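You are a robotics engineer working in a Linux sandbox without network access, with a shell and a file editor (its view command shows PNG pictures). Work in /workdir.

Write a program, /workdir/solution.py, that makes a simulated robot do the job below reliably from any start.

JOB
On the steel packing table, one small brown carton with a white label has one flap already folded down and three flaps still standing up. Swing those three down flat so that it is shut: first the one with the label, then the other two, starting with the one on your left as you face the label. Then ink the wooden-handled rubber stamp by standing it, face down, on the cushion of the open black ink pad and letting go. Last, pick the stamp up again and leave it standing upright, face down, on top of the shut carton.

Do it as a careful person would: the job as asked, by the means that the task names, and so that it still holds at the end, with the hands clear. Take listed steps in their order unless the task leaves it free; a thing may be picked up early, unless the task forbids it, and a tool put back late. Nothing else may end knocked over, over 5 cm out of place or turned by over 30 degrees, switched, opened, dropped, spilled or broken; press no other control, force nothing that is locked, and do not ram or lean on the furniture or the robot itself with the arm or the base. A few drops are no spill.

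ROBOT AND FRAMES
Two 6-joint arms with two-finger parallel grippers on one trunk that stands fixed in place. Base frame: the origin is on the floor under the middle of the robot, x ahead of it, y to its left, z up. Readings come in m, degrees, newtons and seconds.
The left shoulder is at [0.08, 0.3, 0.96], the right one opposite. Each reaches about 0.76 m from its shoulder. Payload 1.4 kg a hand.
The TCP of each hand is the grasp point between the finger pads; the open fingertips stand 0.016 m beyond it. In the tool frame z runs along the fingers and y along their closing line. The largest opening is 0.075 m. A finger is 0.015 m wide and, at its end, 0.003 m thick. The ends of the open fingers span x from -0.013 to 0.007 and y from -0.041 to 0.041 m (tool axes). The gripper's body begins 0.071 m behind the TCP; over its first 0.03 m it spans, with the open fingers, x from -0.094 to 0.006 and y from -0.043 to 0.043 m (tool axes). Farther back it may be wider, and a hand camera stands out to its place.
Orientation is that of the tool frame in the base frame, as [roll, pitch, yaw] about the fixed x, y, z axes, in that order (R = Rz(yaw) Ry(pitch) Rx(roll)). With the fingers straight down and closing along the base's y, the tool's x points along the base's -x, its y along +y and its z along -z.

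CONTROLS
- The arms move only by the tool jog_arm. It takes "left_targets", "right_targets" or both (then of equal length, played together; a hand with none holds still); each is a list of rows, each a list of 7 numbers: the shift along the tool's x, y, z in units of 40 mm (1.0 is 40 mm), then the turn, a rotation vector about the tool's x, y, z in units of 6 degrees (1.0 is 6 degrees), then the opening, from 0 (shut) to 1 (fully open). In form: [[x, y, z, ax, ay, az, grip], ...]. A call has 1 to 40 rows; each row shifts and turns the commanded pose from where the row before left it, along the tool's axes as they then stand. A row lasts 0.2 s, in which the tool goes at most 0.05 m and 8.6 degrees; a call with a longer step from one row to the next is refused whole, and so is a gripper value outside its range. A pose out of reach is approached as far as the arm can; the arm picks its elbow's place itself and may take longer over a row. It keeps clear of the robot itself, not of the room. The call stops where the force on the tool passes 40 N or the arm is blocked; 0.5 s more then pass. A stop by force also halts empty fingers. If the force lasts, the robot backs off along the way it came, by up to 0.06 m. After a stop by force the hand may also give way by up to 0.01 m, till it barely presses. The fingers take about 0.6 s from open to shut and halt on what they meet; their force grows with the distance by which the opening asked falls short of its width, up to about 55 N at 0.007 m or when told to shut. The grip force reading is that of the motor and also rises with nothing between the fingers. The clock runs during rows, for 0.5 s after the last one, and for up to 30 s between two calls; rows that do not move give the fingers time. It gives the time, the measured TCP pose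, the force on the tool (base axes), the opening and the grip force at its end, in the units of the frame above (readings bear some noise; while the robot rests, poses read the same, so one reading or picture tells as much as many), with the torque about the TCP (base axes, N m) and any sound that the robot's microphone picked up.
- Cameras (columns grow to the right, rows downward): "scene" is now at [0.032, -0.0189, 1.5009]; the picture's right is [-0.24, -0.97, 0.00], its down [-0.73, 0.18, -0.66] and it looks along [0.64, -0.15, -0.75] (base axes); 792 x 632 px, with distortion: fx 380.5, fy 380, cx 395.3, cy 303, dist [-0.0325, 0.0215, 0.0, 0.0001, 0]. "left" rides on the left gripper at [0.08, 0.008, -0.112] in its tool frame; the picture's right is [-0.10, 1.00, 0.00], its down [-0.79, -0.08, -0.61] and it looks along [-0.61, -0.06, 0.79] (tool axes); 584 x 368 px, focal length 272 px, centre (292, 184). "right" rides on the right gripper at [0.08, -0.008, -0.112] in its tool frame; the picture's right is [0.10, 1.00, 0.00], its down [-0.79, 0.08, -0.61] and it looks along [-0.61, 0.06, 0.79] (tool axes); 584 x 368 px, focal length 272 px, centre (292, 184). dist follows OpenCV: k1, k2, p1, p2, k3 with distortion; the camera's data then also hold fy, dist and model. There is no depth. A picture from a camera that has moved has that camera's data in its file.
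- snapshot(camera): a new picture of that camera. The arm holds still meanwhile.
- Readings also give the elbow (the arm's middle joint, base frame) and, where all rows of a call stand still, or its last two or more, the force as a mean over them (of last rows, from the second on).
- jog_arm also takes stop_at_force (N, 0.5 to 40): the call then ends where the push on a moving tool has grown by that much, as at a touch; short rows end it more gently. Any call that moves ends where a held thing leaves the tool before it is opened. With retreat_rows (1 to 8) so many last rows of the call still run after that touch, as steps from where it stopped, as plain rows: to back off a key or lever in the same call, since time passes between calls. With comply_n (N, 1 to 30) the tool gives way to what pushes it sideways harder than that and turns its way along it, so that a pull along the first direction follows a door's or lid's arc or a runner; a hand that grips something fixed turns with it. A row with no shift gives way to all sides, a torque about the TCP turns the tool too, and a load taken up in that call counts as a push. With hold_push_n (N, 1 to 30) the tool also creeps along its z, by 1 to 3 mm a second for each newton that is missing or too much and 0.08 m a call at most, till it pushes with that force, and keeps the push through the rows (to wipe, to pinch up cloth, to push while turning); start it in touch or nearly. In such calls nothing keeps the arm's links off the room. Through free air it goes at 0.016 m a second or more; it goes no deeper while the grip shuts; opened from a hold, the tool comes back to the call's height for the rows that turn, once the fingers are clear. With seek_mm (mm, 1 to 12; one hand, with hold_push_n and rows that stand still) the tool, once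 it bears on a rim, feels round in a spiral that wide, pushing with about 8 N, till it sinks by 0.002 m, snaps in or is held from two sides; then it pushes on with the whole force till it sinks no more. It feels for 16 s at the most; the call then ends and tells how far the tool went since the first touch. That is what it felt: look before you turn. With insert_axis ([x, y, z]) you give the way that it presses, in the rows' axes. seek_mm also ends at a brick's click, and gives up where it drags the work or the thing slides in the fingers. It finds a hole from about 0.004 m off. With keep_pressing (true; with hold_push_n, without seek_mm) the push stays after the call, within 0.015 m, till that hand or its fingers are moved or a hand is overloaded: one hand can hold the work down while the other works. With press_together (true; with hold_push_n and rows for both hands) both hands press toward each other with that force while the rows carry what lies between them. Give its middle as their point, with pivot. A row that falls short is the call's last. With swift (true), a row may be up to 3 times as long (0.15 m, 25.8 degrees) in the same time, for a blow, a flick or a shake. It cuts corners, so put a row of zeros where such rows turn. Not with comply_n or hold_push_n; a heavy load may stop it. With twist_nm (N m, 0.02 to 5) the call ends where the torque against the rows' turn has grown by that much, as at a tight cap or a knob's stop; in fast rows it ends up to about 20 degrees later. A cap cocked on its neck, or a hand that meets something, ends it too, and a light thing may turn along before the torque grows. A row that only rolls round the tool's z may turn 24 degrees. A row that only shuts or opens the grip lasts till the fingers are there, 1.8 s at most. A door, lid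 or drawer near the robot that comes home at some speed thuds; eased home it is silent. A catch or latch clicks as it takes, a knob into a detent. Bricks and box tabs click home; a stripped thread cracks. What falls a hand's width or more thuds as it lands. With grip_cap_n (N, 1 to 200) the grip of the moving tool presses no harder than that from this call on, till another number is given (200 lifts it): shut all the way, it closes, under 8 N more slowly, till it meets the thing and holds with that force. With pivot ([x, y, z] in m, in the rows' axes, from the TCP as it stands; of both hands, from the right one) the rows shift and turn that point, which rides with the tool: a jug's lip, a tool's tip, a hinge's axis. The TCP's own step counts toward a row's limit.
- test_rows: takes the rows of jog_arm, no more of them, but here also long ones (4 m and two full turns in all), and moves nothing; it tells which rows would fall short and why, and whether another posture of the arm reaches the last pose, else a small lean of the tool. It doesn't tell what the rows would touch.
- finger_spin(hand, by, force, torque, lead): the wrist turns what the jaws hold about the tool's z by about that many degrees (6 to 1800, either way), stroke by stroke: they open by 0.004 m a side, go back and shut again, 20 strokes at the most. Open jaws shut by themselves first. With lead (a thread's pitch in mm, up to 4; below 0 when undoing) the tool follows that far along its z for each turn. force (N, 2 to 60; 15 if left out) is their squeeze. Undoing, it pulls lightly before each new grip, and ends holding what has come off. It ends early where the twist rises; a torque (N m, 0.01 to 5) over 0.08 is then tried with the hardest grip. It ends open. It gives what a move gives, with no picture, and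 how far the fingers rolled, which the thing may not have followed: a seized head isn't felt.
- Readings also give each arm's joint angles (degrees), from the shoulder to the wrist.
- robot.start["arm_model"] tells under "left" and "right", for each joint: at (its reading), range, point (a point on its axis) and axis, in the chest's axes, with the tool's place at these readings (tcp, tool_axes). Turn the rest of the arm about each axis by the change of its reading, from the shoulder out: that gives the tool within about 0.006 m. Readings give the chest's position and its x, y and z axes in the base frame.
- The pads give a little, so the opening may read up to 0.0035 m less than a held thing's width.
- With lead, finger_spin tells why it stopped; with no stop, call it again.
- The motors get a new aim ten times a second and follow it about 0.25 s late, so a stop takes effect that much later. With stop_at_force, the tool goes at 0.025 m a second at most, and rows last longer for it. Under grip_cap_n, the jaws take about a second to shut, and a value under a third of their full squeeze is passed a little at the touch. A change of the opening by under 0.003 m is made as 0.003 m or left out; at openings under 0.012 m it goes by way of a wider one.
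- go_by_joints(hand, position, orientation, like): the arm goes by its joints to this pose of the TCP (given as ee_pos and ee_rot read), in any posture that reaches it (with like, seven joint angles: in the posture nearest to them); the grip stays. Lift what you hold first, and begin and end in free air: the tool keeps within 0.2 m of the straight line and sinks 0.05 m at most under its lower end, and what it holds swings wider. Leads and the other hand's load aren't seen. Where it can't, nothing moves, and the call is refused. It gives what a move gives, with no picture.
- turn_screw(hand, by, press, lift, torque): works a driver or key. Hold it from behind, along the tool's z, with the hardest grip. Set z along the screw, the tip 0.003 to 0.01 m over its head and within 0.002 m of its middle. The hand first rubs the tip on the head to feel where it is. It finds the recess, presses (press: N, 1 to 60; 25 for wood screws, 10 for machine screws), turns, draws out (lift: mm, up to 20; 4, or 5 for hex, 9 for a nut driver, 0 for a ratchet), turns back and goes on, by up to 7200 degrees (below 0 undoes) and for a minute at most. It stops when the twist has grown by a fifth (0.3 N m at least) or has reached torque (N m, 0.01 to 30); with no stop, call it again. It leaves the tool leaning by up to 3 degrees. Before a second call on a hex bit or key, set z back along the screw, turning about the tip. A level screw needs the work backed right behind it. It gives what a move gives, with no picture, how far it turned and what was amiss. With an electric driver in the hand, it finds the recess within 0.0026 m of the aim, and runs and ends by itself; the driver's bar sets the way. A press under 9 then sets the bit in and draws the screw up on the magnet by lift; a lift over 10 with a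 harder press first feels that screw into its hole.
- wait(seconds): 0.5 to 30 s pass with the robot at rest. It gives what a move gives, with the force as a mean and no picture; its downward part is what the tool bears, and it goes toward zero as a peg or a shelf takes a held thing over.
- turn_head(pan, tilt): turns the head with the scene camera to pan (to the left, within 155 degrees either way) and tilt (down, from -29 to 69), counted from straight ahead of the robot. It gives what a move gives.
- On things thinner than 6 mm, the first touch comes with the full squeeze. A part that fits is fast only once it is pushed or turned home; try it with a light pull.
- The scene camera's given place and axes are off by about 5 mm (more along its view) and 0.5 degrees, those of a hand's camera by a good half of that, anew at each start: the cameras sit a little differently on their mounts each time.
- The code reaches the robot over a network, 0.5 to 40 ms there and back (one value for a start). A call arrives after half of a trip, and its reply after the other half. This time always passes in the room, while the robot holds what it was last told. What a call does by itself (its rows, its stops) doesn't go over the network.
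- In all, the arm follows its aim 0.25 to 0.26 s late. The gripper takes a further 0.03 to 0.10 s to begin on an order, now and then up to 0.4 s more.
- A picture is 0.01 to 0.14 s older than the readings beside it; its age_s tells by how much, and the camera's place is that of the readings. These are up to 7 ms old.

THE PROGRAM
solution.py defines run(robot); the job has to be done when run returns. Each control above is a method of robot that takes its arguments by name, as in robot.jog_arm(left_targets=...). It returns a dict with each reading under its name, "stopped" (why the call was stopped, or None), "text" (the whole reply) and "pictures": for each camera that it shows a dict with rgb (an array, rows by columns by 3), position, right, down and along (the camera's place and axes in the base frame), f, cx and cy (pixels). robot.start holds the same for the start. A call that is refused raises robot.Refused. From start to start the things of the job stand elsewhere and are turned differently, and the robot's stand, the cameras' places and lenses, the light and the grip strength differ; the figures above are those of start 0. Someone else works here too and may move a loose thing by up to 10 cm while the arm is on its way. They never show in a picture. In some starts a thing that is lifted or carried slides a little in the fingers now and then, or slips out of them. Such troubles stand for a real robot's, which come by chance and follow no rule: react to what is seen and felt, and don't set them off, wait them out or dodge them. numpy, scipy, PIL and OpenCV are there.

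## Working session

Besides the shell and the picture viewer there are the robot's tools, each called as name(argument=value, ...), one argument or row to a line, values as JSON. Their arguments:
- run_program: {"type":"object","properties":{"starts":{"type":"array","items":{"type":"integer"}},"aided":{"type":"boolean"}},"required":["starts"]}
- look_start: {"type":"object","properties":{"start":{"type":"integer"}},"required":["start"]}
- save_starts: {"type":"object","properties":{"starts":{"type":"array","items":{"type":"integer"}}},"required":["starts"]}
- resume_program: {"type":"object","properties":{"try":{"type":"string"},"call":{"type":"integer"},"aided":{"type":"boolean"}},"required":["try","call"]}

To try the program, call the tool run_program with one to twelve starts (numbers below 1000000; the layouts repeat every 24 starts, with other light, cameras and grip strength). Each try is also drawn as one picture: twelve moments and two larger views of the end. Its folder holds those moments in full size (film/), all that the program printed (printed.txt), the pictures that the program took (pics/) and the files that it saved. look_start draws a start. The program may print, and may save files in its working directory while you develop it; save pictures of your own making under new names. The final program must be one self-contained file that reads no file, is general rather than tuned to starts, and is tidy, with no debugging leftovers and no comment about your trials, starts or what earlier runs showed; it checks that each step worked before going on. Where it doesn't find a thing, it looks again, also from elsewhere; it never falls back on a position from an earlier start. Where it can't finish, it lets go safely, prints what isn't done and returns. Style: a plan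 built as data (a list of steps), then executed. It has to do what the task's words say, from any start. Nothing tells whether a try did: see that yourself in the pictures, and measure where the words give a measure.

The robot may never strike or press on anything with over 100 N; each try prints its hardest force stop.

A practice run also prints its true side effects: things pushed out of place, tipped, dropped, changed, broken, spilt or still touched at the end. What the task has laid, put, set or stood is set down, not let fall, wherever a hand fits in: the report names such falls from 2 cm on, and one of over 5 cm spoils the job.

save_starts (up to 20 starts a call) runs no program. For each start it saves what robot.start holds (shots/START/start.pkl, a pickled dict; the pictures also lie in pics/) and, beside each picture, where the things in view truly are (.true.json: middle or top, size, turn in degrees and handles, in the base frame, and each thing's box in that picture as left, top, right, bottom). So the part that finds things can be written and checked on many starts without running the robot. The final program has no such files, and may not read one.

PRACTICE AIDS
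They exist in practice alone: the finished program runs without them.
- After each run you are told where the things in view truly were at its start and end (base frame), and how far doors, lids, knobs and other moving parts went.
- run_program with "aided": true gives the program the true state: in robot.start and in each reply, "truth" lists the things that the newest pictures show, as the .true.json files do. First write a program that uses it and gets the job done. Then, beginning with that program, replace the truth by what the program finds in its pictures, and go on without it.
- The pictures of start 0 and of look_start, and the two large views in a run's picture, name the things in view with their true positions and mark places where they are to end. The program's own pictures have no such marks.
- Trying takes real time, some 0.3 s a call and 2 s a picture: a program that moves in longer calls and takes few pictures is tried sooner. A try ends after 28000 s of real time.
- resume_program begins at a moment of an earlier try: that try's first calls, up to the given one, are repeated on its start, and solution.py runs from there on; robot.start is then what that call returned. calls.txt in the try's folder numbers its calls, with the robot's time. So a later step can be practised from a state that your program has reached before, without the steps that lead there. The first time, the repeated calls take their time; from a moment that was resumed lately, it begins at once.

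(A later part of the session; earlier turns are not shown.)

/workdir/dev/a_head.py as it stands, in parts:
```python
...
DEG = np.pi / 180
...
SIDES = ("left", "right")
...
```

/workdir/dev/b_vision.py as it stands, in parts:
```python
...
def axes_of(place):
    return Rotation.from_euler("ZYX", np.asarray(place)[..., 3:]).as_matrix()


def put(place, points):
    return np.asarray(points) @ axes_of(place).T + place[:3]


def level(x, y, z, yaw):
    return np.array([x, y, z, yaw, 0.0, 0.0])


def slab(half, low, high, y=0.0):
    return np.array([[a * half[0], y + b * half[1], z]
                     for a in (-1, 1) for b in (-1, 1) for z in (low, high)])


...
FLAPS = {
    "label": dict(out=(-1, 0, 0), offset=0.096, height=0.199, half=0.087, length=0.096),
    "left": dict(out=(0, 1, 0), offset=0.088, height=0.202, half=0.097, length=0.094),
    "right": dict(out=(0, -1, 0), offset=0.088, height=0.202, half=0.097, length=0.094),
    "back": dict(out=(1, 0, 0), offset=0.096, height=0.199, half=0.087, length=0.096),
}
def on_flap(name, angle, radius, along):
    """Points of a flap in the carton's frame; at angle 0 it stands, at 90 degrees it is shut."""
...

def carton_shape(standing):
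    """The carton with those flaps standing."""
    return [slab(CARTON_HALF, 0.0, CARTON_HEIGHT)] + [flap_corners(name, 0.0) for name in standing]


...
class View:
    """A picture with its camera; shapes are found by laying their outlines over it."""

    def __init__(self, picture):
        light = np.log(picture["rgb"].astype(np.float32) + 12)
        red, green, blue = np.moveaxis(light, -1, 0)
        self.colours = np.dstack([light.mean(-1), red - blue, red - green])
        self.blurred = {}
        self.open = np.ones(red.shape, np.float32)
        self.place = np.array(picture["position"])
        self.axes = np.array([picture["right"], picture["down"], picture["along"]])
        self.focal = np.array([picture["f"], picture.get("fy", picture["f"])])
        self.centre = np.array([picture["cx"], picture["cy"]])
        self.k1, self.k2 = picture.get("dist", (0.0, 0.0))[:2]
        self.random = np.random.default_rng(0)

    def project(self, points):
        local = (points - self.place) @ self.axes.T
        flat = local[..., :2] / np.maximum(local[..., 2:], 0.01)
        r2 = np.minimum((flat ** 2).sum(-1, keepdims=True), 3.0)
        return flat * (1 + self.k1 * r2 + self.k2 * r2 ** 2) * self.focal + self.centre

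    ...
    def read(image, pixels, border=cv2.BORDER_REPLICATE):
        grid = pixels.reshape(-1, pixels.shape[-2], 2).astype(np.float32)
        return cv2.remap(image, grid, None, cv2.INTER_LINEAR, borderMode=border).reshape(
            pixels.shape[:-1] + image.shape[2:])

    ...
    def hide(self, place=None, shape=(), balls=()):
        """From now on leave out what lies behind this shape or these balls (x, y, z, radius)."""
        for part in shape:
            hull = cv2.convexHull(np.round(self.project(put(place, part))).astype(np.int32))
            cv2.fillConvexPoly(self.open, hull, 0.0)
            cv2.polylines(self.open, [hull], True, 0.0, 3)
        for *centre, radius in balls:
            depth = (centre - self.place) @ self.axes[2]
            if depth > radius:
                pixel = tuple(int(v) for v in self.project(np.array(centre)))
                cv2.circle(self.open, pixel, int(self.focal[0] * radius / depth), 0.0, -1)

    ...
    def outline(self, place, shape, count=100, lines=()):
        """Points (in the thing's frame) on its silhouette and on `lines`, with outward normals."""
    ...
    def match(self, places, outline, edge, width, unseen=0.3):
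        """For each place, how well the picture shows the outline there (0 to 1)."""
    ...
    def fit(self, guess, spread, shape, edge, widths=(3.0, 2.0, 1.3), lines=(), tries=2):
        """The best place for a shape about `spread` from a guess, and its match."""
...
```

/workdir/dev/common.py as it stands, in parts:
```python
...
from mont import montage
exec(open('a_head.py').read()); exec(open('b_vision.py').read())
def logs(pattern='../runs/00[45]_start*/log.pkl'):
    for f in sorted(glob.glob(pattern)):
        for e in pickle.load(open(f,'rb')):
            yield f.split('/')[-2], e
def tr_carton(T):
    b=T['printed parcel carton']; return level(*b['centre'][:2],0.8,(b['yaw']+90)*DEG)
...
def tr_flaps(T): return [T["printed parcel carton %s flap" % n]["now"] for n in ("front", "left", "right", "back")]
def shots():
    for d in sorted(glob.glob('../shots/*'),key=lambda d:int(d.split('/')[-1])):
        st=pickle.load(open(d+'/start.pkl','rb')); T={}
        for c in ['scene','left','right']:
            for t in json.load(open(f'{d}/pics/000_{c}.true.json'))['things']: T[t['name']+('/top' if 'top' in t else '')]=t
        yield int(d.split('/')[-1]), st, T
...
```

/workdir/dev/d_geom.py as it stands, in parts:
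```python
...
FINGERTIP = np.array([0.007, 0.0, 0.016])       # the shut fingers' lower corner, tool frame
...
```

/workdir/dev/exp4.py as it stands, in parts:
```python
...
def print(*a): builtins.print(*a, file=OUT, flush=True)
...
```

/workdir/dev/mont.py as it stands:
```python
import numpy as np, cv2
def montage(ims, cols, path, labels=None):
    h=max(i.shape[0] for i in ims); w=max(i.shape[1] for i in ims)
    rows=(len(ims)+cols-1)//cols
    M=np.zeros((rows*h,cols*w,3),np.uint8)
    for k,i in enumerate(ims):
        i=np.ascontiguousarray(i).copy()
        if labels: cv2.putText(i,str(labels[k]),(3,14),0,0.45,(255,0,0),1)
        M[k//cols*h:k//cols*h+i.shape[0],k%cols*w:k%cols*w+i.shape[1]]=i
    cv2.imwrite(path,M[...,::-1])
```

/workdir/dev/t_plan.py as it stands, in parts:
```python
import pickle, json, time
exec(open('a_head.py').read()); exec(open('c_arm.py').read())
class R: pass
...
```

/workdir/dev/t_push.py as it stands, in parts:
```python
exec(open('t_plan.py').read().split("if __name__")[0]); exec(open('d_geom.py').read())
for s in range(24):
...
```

View /workdir/pics/hp.png

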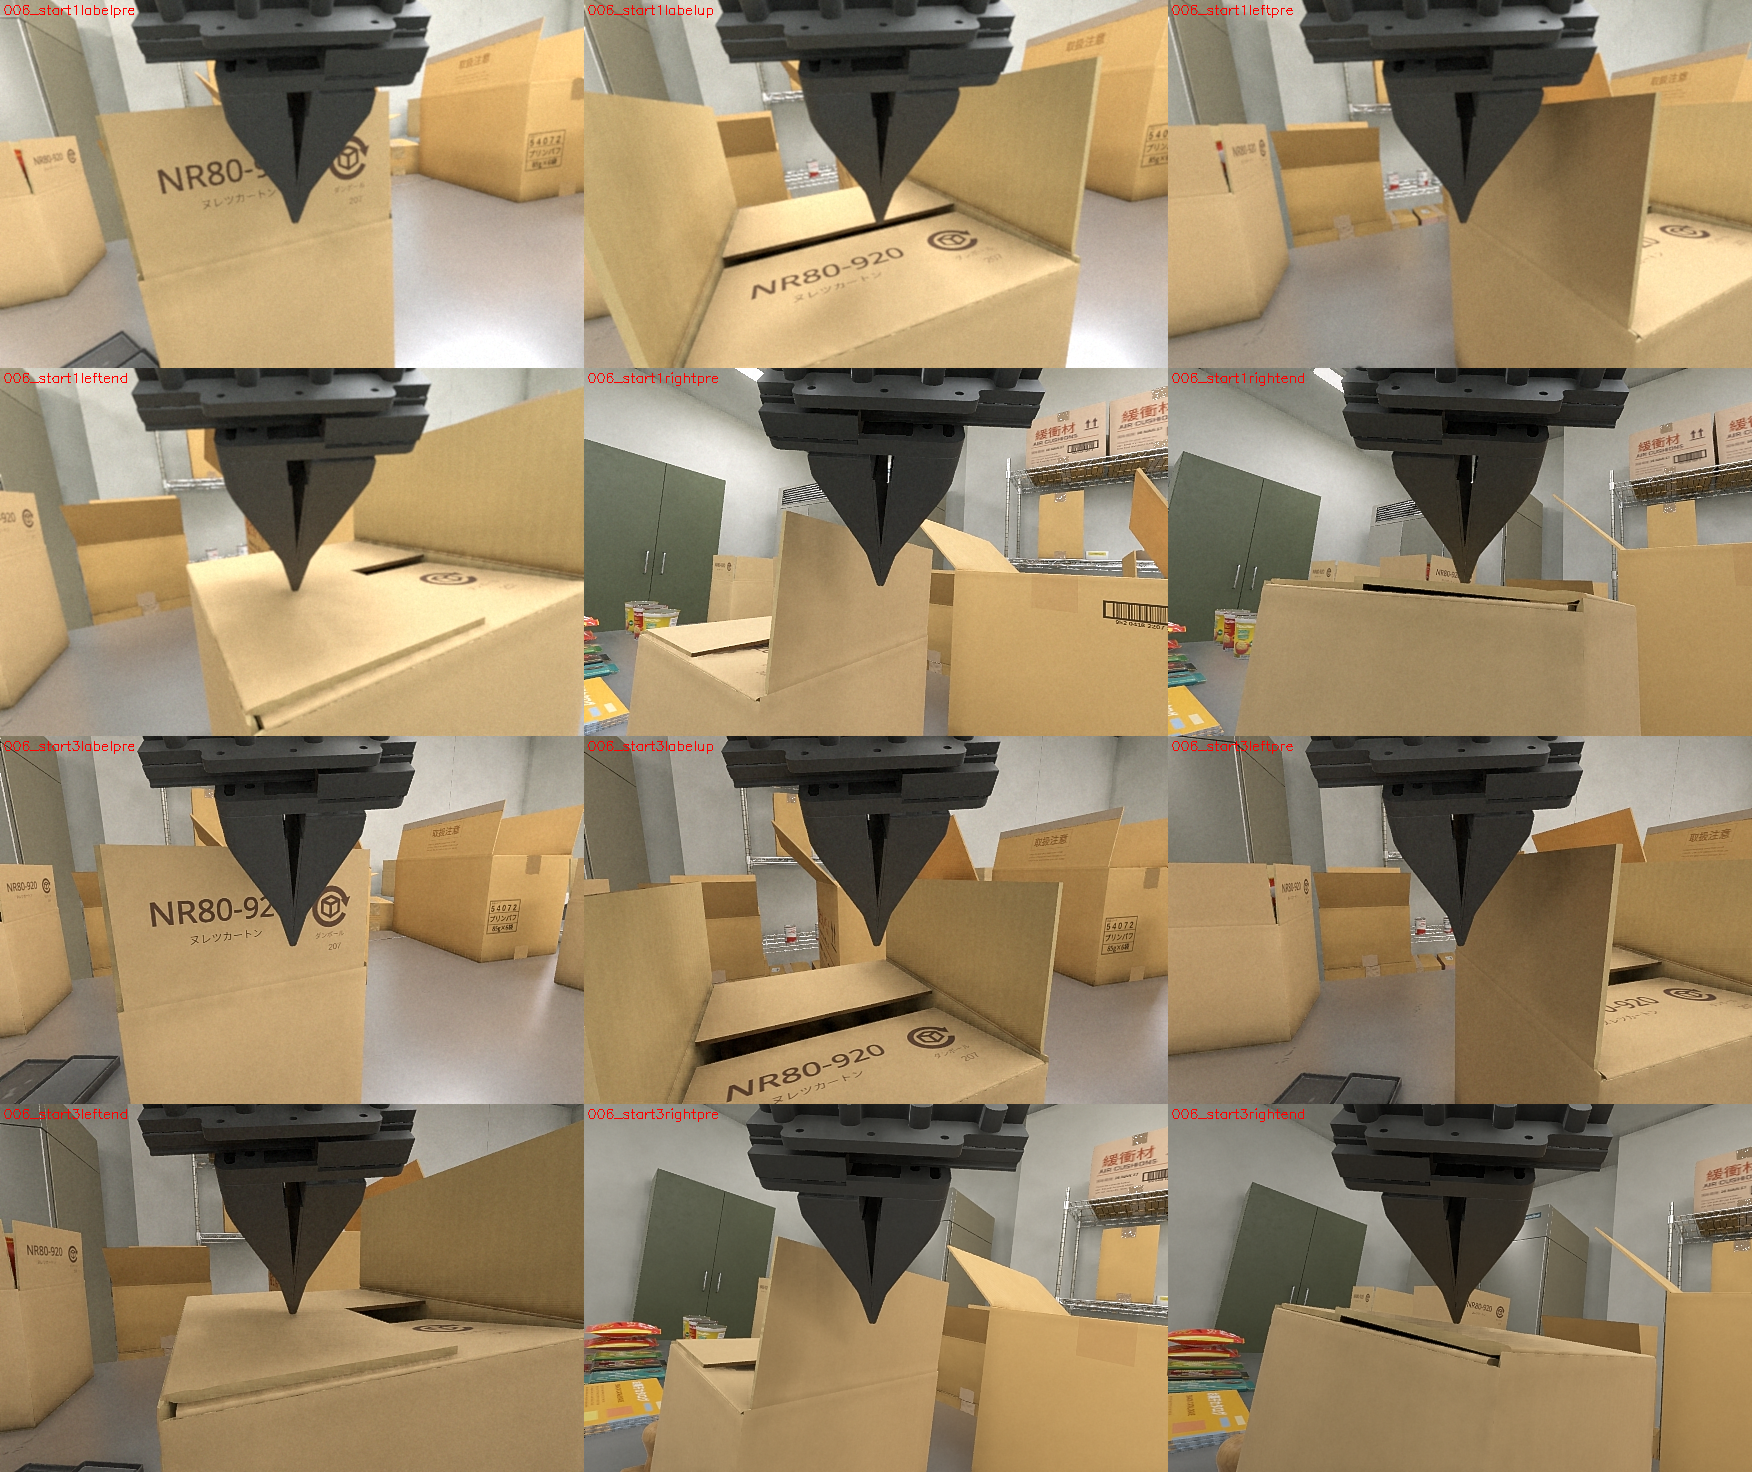

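```bash
cd /workdir/dev; cat > m4.py <<'E'
exec(open('common.py').read())
ims=[];lab=[]
for run,e in logs('../runs/006_start[0123]/log.pkl'):
    a=tr_flaps(e['truth'])[0] if 'printed parcel carton back flap' in e['truth'] else 0
    if e['cam']!='scene' and e['label'] in('push',) and a>81:
        ims.append(e['pic']['rgb'][::-1,::-1][130:300,60:520]);lab.append(run+' %.1f'%a)
montage(ims,4,'../pics/hp.png',lab)
E
python m4.py; for i in 0 1 2; do grep -A18 ^label ../runs/006_start$i/out.txt | grep -B20 -m1 after| cut -c1-70; done
```

```text
label right 0.0 [ 2. 45.]
   0 aim-read [ 2.2  0.9 -4.2] read 55.6 true [59.1, -0.0, -1.0, 90.0]
   1 aim-read [ 0.3  0.7 -5.9] read 59.9 true [63.7, -0.0, -1.0, 90.0]
   2 aim-read [-1.8 -0.1 -7.1] read 64.8 true [69.0, -0.0, -1.0, 90.0]
   3 aim-read [-2.   0.1 -7.2] read 70.0 true [74.4, -0.0, -1.0, 90.0]
   4 aim-read [-3.1  0.2 -8.1] read 75.0 true [79.6, -0.0, -1.0, 90.0]
   5 aim-read [-3.2  0.1 -7.6] read 78.4 true [83.1, -0.0, -1.0, 90.0]
   6 aim-read [-3.4  0.1 -8.8] read 80.1 true [84.9, -0.0, -1.0, 90.0]
   7 aim-read [-3.6  0.4 -9. ] read 82.9 true [87.8, -0.0, -1.0, 90.0]
   8 aim-read [-3.7  0.3 -9.2] read 85.7 true [90.8, -0.0, -1.0, 90.0]
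   9 aim-read [-2.4  0.5 -7.5] read 90.3 true [95.2, -0.0, -1.0, 90.0]
     after [95.2, -0.0, -1.0, 90.1] [ 0.516      -0.283       0.8     
label left 0.015 [-13.  45.]
   0 aim-read [ 4.3  0.7 -6.6] read 52.7 true [74.5, -0.0, -1.0, 90.0]
   1 aim-read [ 0.6  1.4 -1.7] read 63.2 true [87.0, -0.0, -1.0, 90.0]
   2 aim-read [0.5 1.4 1.8] read 69.1 true [94.2, -0.0, -1.0, 90.0] [5
     after [94.2, -0.0, -1.0, 90.0] [0.616      0.091      0.8        
label right -0.015 [16. 55.]
   0 aim-read [ 3.1  0.2 -9.5] read 51.4 true [48.3, -0.0, -1.0, 90.0]
   1 aim-read [  2.   -0.4 -13. ] read 53.7 true [50.6, -0.0, -1.0, 90
   2 aim-read [  0.2  -1.1 -11.8] read 60.1 true [56.7, -0.0, -1.0, 90
   3 aim-read [-0.  -1.2 -6.2] read 70.3 true [67.2, -0.0, -1.0, 90.0]
   4 aim-read [-1.4 -1.3 -4. ] read 78.6 true [75.7, -0.0, -1.0, 90.0]
   5 aim-read [-1.6 -1.6 -2.9] read 85.9 true [83.6, -0.0, -1.0, 90.0]
   6 aim-read [-1.6 -1.5 -2.1] read 89.8 true [87.3, -0.0, -1.0, 90.0]
   7 aim-read [-1.8 -1.7 -1.5] read 93.5 true [91.3, -0.0, -1.0, 90.0]
   8 aim-read [-1.6 -1.7 -1.8] read 96.3 true [94.4, -0.0, -1.0, 90.0]
     after [94.4, -0.0, -1.0, 90.0] [ 0.656      -0.035       0.8     
```

View /workdir/pics/hp.png

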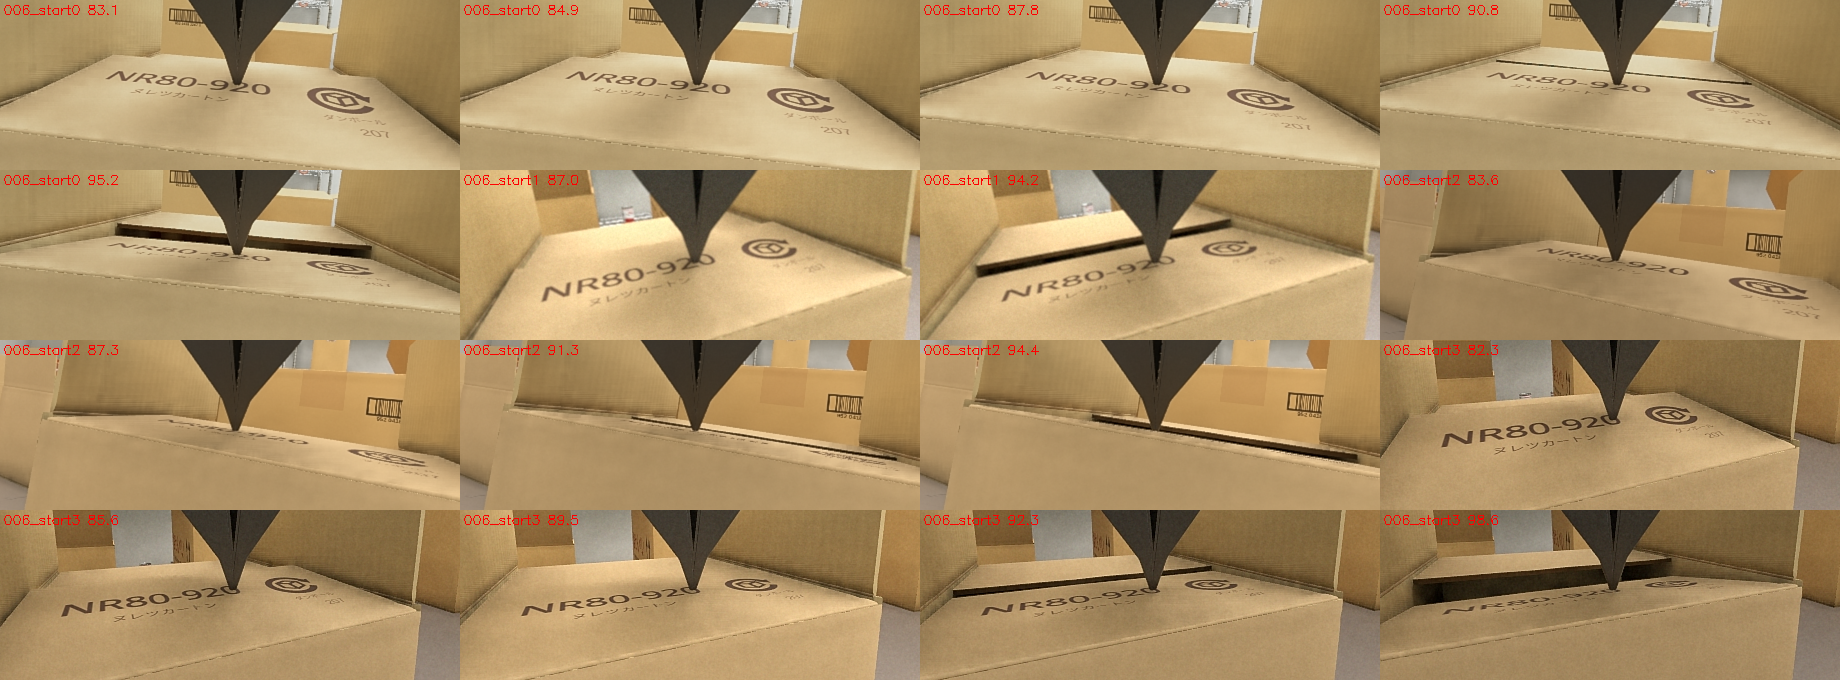

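```bash
cd /workdir/dev; cat t_hand.py; cat > m5.py <<'E'
exec(open('common.py').read())
def hand_shape(opening):
    finger = np.array([[x, opening / 2 + y, z] for z, xs, ys in ((0.018, (-0.013, 0.008), (0, 0.005)), (-0.071, (-0.06, 0.008), (0, 0.024)))
                       for x in xs for y in ys])
    body = np.array([[x, y, z] for x in (-0.094, 0.008) for y in (-0.055, 0.055) for z in (-0.14, -0.066)])
    return [finger, finger * [1, -1, 1], body]
ims=[];lab=[]
for run,e in list(logs('../runs/006_start[13]/log.pkl'))+list(logs('../runs/005_start[03]/log.pkl')):
    if e['cam']!='scene' and e['label'] in('labelpre','rightpre','pad_pre7','pad_lifted'):
        v=View(e['pic']); s=e['cam']; r=e['read']
        hand=np.r_[r[s+'_ee_pos'],np.array(r[s+'_ee_rot'])[::-1]*DEG]
        v.hide(hand,hand_shape(r[s+'_grip_width']))
        im=e['pic']['rgb'].copy(); im[v.open<0.5,2]=160
        ims.append(im[::-1,::-1]);lab.append(run+e['label'])
montage(ims,3,'../pics/hp.png',lab)
E
python m5.py
```

```text
exec(open('common.py').read())
prev=None
for run,e in logs():
    if e['cam']=='scene' or not e['label'].endswith(('pre7','_at')): continue
    v=View(e['pic']); g=tr_stamp(e['truth']); t=time.time()
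    K=[];M=[]
    for k in range(3):
        g2=g+np.r_[v.random.normal(0,0.006,2),0,v.random.normal(0,0.05),0,0]
        p,m=v.fit(g2,[0.014,0.014,0.018,6*DEG,5*DEG,5*DEG],STAMP_SHAPE,brown_edge,(10,6,3.5,2,1.3),tries=4)
        K.append((put(p,[0,0,KNOB_Z])-put(g,[0,0,KNOB_Z]))*1000); M.append(m)
    print(run[4:],e['label'],np.round(M,2),K[np.argmax(M)].round(0),np.ptp(K,axis=0).round(1),'%.1fs'%((time.time()-t)/3))
```

View /workdir/pics/hp.png

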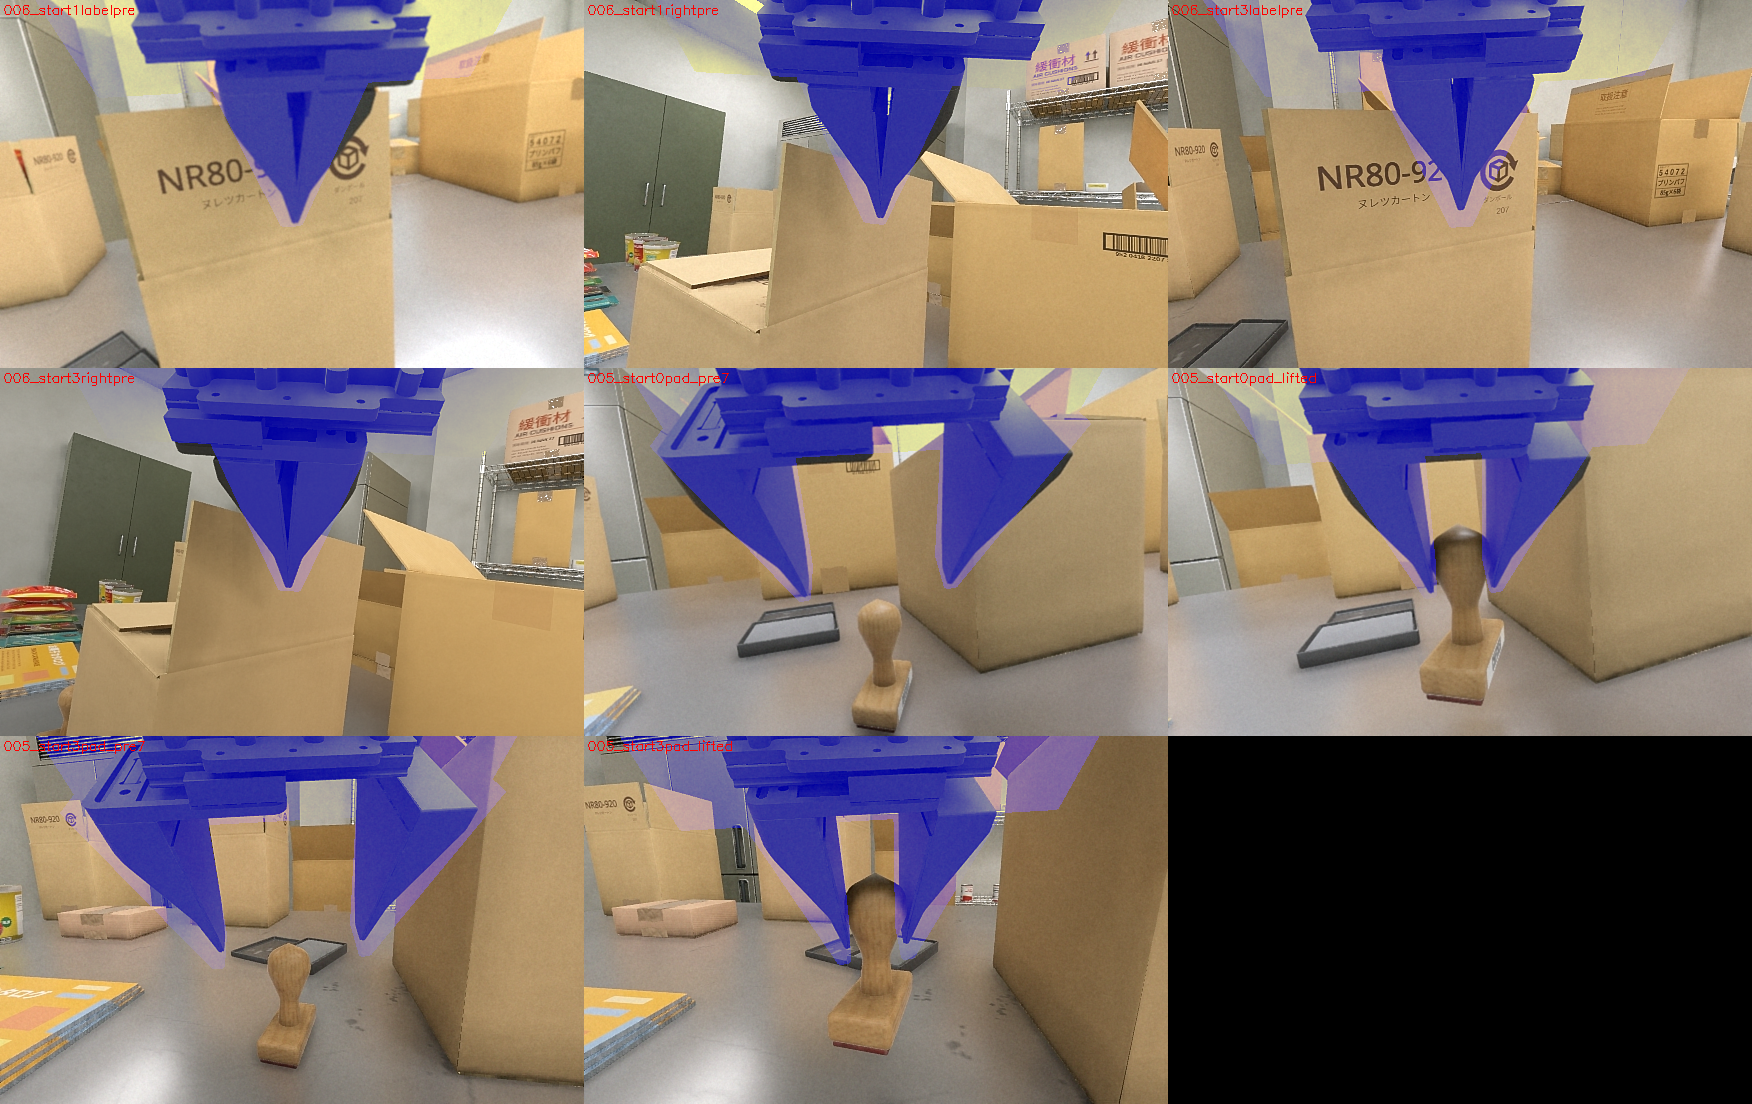

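```bash
cd /workdir/dev; cat > m6.py <<'E'
exec(open('common.py').read())
ims=[];lab=[]
for s,S,T in shots():
    if s>2: break
    for side in SIDES:
        pic=S['pictures'][side]; v=View(pic)
        hand=np.r_[S[side+'_ee_pos'],np.array(S[side+'_ee_rot'])[::-1]*DEG]
        im=np.clip(pic['rgb'].astype(float)*1.5,0,255).astype(np.uint8)
        im=cv2.resize(im,None,fx=3,fy=3,interpolation=cv2.INTER_CUBIC)
        for x in (-0.013,0.007):
            for y in (-0.0375,0.0375,-0.041,0.041):
                for z in (0.016,0,-0.02,-0.04):
                    q=(v.project(put(hand,[x,y,z]))+0.5)*3-0.5
                    cv2.circle(im,tuple(int(a) for a in q),2,(255,0,0) if x>0 else (0,255,0),-1)
        ims.append(im[::-1,::-1][330:760,400:1330]);lab.append('%d %s'%(s,side))
montage(ims,2,'../pics/hp.png',lab)
E
python m6.py
```

```text
(no output)
```

View /workdir/pics/hp.png

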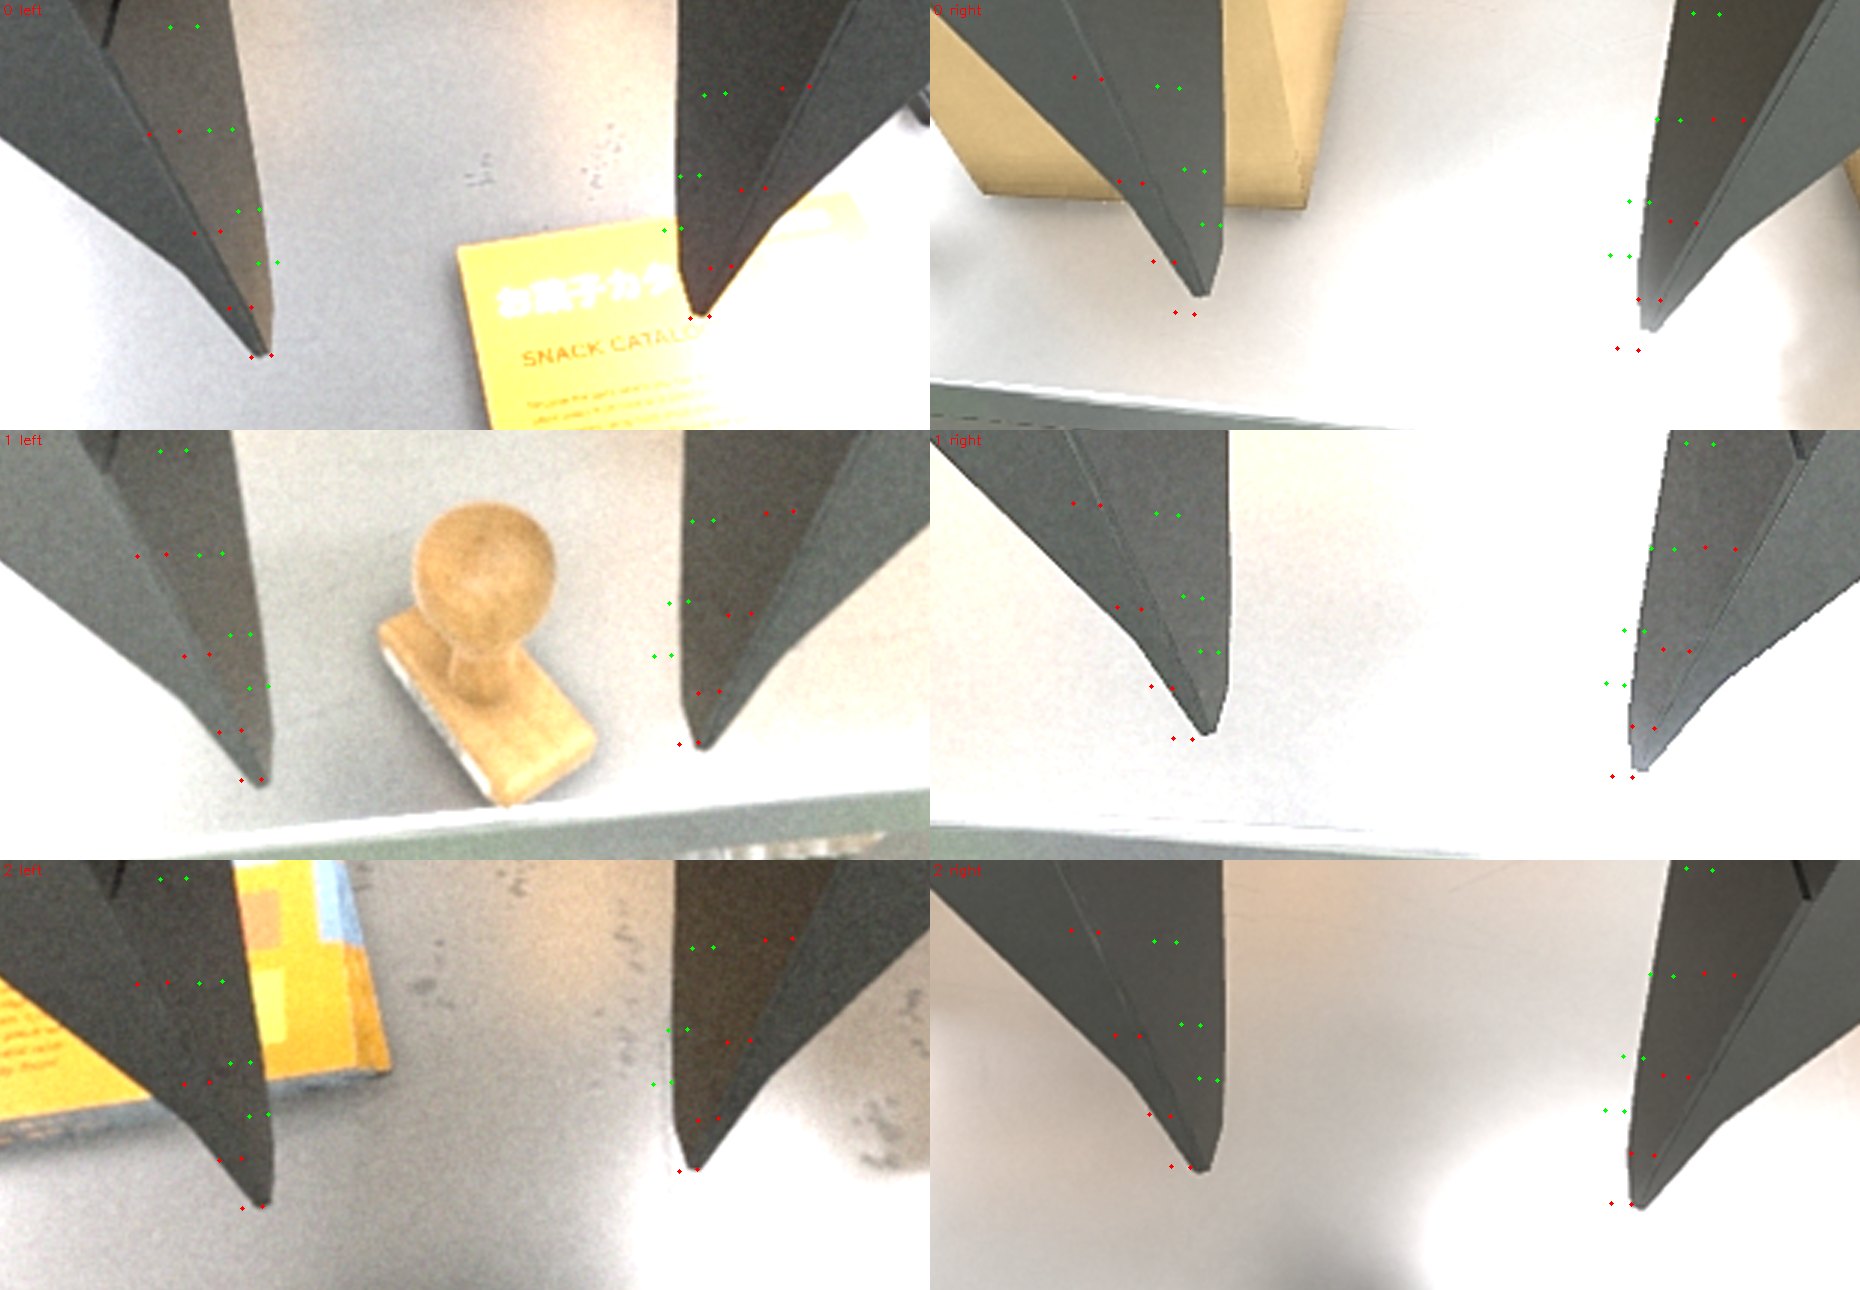

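```bash
cd /workdir/dev; cat > m7.py <<'E'
exec(open('common.py').read())
def fingers(p, opening=0.075):
    zt,xa,xb,t0,z1,xc,t1,xd,t2=p
    def sect(z,x0,t): return [[x,opening/2+y,z] for x in (x0,xb) for y in (0,t)]
    tip=np.array(sect(zt,xa,t0)+sect(z1,xc,t1)); main=np.array(sect(z1,xc,t1)+sect(-0.025,xd,t2))
    return [tip,main,tip*[1,-1,1],main*[1,-1,1]]
D=[]
for s,S,T in shots():
    for side in SIDES:
        v=View(S['pictures'][side]); hand=np.r_[S[side+'_ee_pos'],np.array(S[side+'_ee_rot'])[::-1]*DEG]
        D.append([v,hand,hand.copy()])
p=np.array([0.016,-0.003,0.006,0.002,0.0,-0.012,0.004,-0.022,0.014])
for it in range(3):
    sh=fingers(p); off=[];M=[]
    for d in D:
        d[2],m=d[0].fit(d[1],[.004,.004,.004,0,0,0],sh,black_edge,(5,3,2,1.3),tries=1); M.append(m)
        off.append(axes_of(d[1]).T@(d[2][:3]-d[1][:3]))
    off=np.array(off); print(it,np.round(np.percentile(M,[0,10,50,100]),2),(off.mean(0)*1000).round(1),(off.std(0)*1000).round(1),(abs(off).max(0)*1000).round(1))
    for d in D: d[2][:3]-=axes_of(d[1])@off.mean(0)*[1,0,1]
    def cost(q):
        sh=fingers(q/1000)
        return -np.mean([d[0].match(d[2][None],d[0].outline(d[2],sh,120),black_edge,1.5)[0] for d in D[::2]+D[1::8]])
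    r=optimize.minimize(cost,p*1000,method='Powell',options=dict(maxfev=500,xtol=0.1)); p=r.x/1000; print(r.x.round(1),r.fun)
E
time python m7.py
```

```text
0 [0.14 0.19 0.33 0.37] [-0.5 -0.4  1.5] [3.  2.1 4. ] [ 7.1  5.7 12.3]
[ 15.1  -7.5   6.5   3.3   0.4 -16.2   4.3 -32.8  12.7] -0.36521322
1 [0.15 0.28 0.48 0.53] [ 0.  -0.4 -0.2] [3.1 2.2 2.6] [6.6 5.8 6. ]
[ 15.3  -7.8   6.6   3.1   0.3 -16.2   4.3 -33.2  12.6] -0.42476156
2 [0.15 0.28 0.48 0.53] [ 0.1 -0.4 -0.3] [3.1 2.2 2.6] [6.4 5.8 6. ]
[ 15.2  -7.7   6.6   3.    0.3 -16.2   4.4 -33.2  12.4] -0.42532006
real	2m27.705s
user	2m24.006s
sys	0m3.859s
```

```bash
cd /workdir/dev; python - <<'E'
s=open('b_vision.py').read()
s=s.replace('''def carton_shape(standing):''','''def hand_shape(opening):
    """The fingers' tips and roots, then the gripper's body, in the tool frame."""
    def cut(z, back, thickness):
        return [[x, opening / 2 + y, z] for x in (back, 0.0066) for y in (0.0, thickness)]

    tip = np.array(cut(0.0152, -0.0077, 0.003) + cut(0.0, -0.0162, 0.0044))
    root = np.array(cut(0.0, -0.0162, 0.0044) + cut(-0.066, -0.061, 0.0255))
    body = slab((0.051, 0.055), -0.14, -0.066) - [0.043, 0.0, 0.0]
    return [tip, tip * [1, -1, 1], root, root * [1, -1, 1], body]


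def carton_shape(standing):''')
s=s.replace('''    def __init__(self, picture):
        light = np.log(picture["rgb"].astype(np.float32) + 12)
        red, green, blue = np.moveaxis(light, -1, 0)
        self.colours = np.dstack([light.mean(-1), red - blue, red - green])
''','''    def __init__(self, picture):
        light = np.log(picture["rgb"].astype(np.float32) + 12)
        red, green, blue = np.moveaxis(light, -1, 0)
        tints = [tint - np.float32(np.percentile(tint, 20)) for tint in (red - blue, red - green)]
        self.colours = np.dstack([light.mean(-1), *tints])
''')
s=s.replace("cv2.polylines(self.open, [hull], True, 0.0, 3)","cv2.polylines(self.open, [hull], True, 0.0, 4)")
open('b_vision.py','w').write(s)
E
cat >> common.py <<'E'
def hand_place(r,s): return np.r_[r[s+'_ee_pos'],np.array(r[s+'_ee_rot'])[::-1]*DEG]
_cal={}
def calib(run,side):
    k=(int(run.split('start')[1]),side)
    if k not in _cal:
        S=pickle.load(open('../shots/%d/start.pkl'%k[0],'rb')); v=View(S['pictures'][side]); h=hand_place(S,side)
        p,m=v.fit(h,[.004,.004,.004,0,0,0],hand_shape(0.075)[:4],black_edge,(5,3,2,1.3),tries=1)
        _cal[k]=axes_of(h).T@(h[:3]-p[:3]); print('   calib',k,round(m,2),(_cal[k]*1000).round(1))
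    return _cal[k]
def hand_view(run,e):
    v=View(e['pic']); s=e['cam']; h=hand_place(e['read'],s)
    v.place+=axes_of(h)@calib(run,s); v.hide(h,hand_shape(e['read'][s+'_grip_width'])); return v,h
def overlay(pic,v,items):
    im=pic['rgb'].copy()
    for place,shape,*lines in items:
        p,n=v.outline(place,shape,300,*lines)
        for q in v.project(put(place,p)): cv2.circle(im,(int(round(q[0])),int(round(q[1]))),1,(0,255,0),-1)
    return im
E
cat > t_hc.py <<'E'
exec(open('common.py').read()); exec(open('c_arm.py').read()); exec(open('d_geom.py').read())
ims=[];lab=[]
rng=np.random.default_rng(1)
ST={'label':['label','left','right'],'left':['left','right'],'right':['right']}
for run,e in logs('../runs/006_start*/log.pkl'):
    if e['cam']=='scene': continue
    if e['label'].endswith('pre'):
        name=e['label'][:-3]; v,h=hand_view(run,e); c=tr_carton(e['truth']); R=[]
        for k in range(3):
            t=time.time()
            g=c+np.r_[rng.normal(0,0.01,2),0,rng.normal(0,0.01),0,0]
            local=(h[:3]-g[:3])@axes_of(g); shape=[p-local for p in carton_shape(ST[name])]
            p,m=v.fit(np.r_[h[:3],g[3:]],[.014,.014,.014,3*DEG,3*DEG,3*DEG],shape,brown_edge,(16,10,6,3.5,2),tries=4)
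            seen=local+(h[:3]-p[:3])@axes_of(p)
            C=level(*(h[:3]-axes_of(g)@seen),g[3])
            R.append((m,C,p,shape))
            print(run,name,'%.2f'%m,((seen-(h[:3]-c[:3])@axes_of(c))*1000).round(1),((p[3:]-c[3:])/DEG).round(1),'%.1fs'%(time.time()-t))
        m,C,p,shape=max(R,key=lambda r:r[0])
        ims.append(overlay(e['pic'],v,[(p,shape)])[::-1,::-1]); lab.append(run+name)
    elif e['label']=='push' or e['label'] in('leftend','rightend'):
        h=hand_place(e['read'],e['cam']); tip=(put(h,FINGERTIP)-C[:3])@axes_of(C)-on_flap(name,0,0,0)
        a=np.arctan2(-tip@FLAPS[name]['out'],tip[2])/DEG; tr=tr_flaps(e['truth'])[['label','left','right'].index(name)]
        if tr>87: print('      predicted %.1f true %.1f  r %.3f'%(a,tr,-tip@FLAPS[name]['out']))
montage(ims,3,'../pics/hp.png',lab)
E
python t_hc.py
```

```text
   calib (0, 'right') 0.43 [0.2 3.3 3.7]
006_start0 label 0.44 [0.6 0.8 0.3] [-0.9 -3.   0.4] 0.9s
006_start0 label 0.44 [0.7 0.9 0.4] [-0.8 -3.   0.4] 1.1s
006_start0 label 0.44 [1.1 2.3 0.6] [-0.  -3.3  0.5] 1.0s
      predicted 82.5 true 87.8  r 0.059
      predicted 85.2 true 90.8  r 0.059
      predicted 89.8 true 95.2  r 0.058
   calib (0, 'left') 0.39 [-1.  -0.2 -0.3]
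006_start0 left 0.38 [ 1.  15.9 -3.8] [4.8 3.8 0.3] 1.3s
006_start0 left 0.38 [-3.8  1.6  3.1] [-0.7  2.5 -0.8] 1.1s
006_start0 left 0.38 [-3.9  1.6  3. ] [-0.7  2.5 -0.8] 1.1s
      predicted 86.9 true 90.2  r 0.066
006_start0 right 0.36 [ 1.6  6.1 42.6] [ 0.9  0.9 -0.7] 1.2s
006_start0 right 0.36 [-8.  -0.2 44.8] [-0.7  1.1 -0.9] 1.3s
006_start0 right 0.34 [26.4 22.9 20.7] [ 0.4  0.7 -3.9] 1.3s
      predicted 48.9 true 88.3  r 0.058
   calib (1, 'left') 0.42 [-3.8  2.1  0.8]
006_start1 label 0.45 [  4.   11.3 -18.2] [-0.7 -6.8 -4. ] 1.0s
006_start1 label 0.45 [  3.7  10.7 -18.1] [-1.1 -6.8 -3.9] 0.8s
006_start1 label 0.45 [  3.4  10.3 -18.4] [-1.4 -6.7 -3.8] 0.8s
      predicted 88.0 true 94.2  r 0.057
006_start1 left 0.34 [ -3.1   7.5 -15.8] [ 1.4 -3.4 -1.1] 0.9s
006_start1 left 0.34 [ -2.    4.6 -15.2] [ 0.4 -3.8 -1.1] 0.9s
006_start1 left 0.34 [ -2.2   5.1 -15.1] [ 0.6 -4.1 -1.2] 0.9s
      predicted 82.2 true 90.2  r 0.050
   calib (1, 'right') 0.44 [ 0.5  3.6 -1.5]
006_start1 right 0.37 [-7.7  2.9  8.2] [ 2.   0.9 -0.7] 1.2s
006_start1 right 0.37 [-7.9  2.5  8. ] [ 2.   0.9 -0.9] 1.2s
006_start1 right 0.37 [-7.7  2.7  8.2] [ 2.   0.9 -0.8] 1.4s
      predicted 85.2 true 88.3  r 0.070
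   calib (2, 'right') 0.43 [-1.6  3.5 -1.7]
006_start2 label 0.42 [-0.2  5.9  7.5] [0.5 0.2 3.2] 1.0s
006_start2 label 0.42 [-0.7  5.   7.5] [0.  0.5 3.1] 1.0s
006_start2 label 0.42 [-0.5  4.5  7.3] [-0.4  0.4  3.1] 1.0s
      predicted 82.2 true 87.3  r 0.055
      predicted 85.9 true 91.3  r 0.055
      predicted 88.7 true 94.4  r 0.055
   calib (2, 'left') 0.39 [-1.3  1.4 -1.4]
006_start2 left 0.31 [  5.6  -6.3 -10.6] [ 0.9 -0.3 -3.2] 1.1s
006_start2 left 0.32 [ -2.3 -10.6  -9.4] [-1.7 -0.8 -3.3] 1.1s
006_start2 left 0.32 [ -1.7  -9.9 -10.2] [-1.4 -0.7 -3. ] 1.1s
      predicted 102.8 true 90.2  r 0.077
006_start2 right 0.33 [ 7.2 12.8  4.9] [ 3.2  4.7 -4.3] 1.4s
006_start2 right 0.33 [1.6 7.7 2.3] [ 1.8  4.4 -5.2] 1.5s
006_start2 right 0.33 [ 4.4 10.3  3.1] [ 2.2  4.  -5. ] 2.2s
      predicted 87.6 true 88.3  r 0.077
   calib (3, 'left') 0.41 [5.9 0.8 0.2]
006_start3 label 0.41 [-1.1 10.7 -6.3] [-0.1 -5.1  1.7] 1.3s
006_start3 label 0.42 [-1.4 10.1 -6.3] [-0.5 -5.1  1.7] 1.2s
006_start3 label 0.42 [-3.9  7.6 -6.8] [-2.3 -4.7  1.9] 1.3s
      predicted 84.7 true 89.5  r 0.052
      predicted 87.7 true 92.3  r 0.052
      predicted 93.8 true 98.6  r 0.051
006_start3 left 0.34 [  6.6  -3.5 -10. ] [ 1.2 -2.6 -2.9] 1.2s
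006_start3 left 0.33 [11.4 -9.1 -9.3] [-0.8 -3.5 -2.9] 1.1s
006_start3 left 0.34 [  7.3  -3.8 -10. ] [ 1.1 -2.5 -2.9] 1.7s
      predicted 89.8 true 90.2  r 0.065
   calib (3, 'right') 0.43 [ 0.8 -0.8 -4. ]
006_start3 right 0.40 [-3.3  2.6  2.6] [2.1 1.2 3.2] 1.4s
006_start3 right 0.40 [-3.2  2.5  2.1] [1.9 1.5 3.2] 1.2s
006_start3 right 0.40 [-3.1  2.6  2.2] [1.8 1.4 3.1] 1.2s
      predicted 84.3 true 88.3  r 0.072
```

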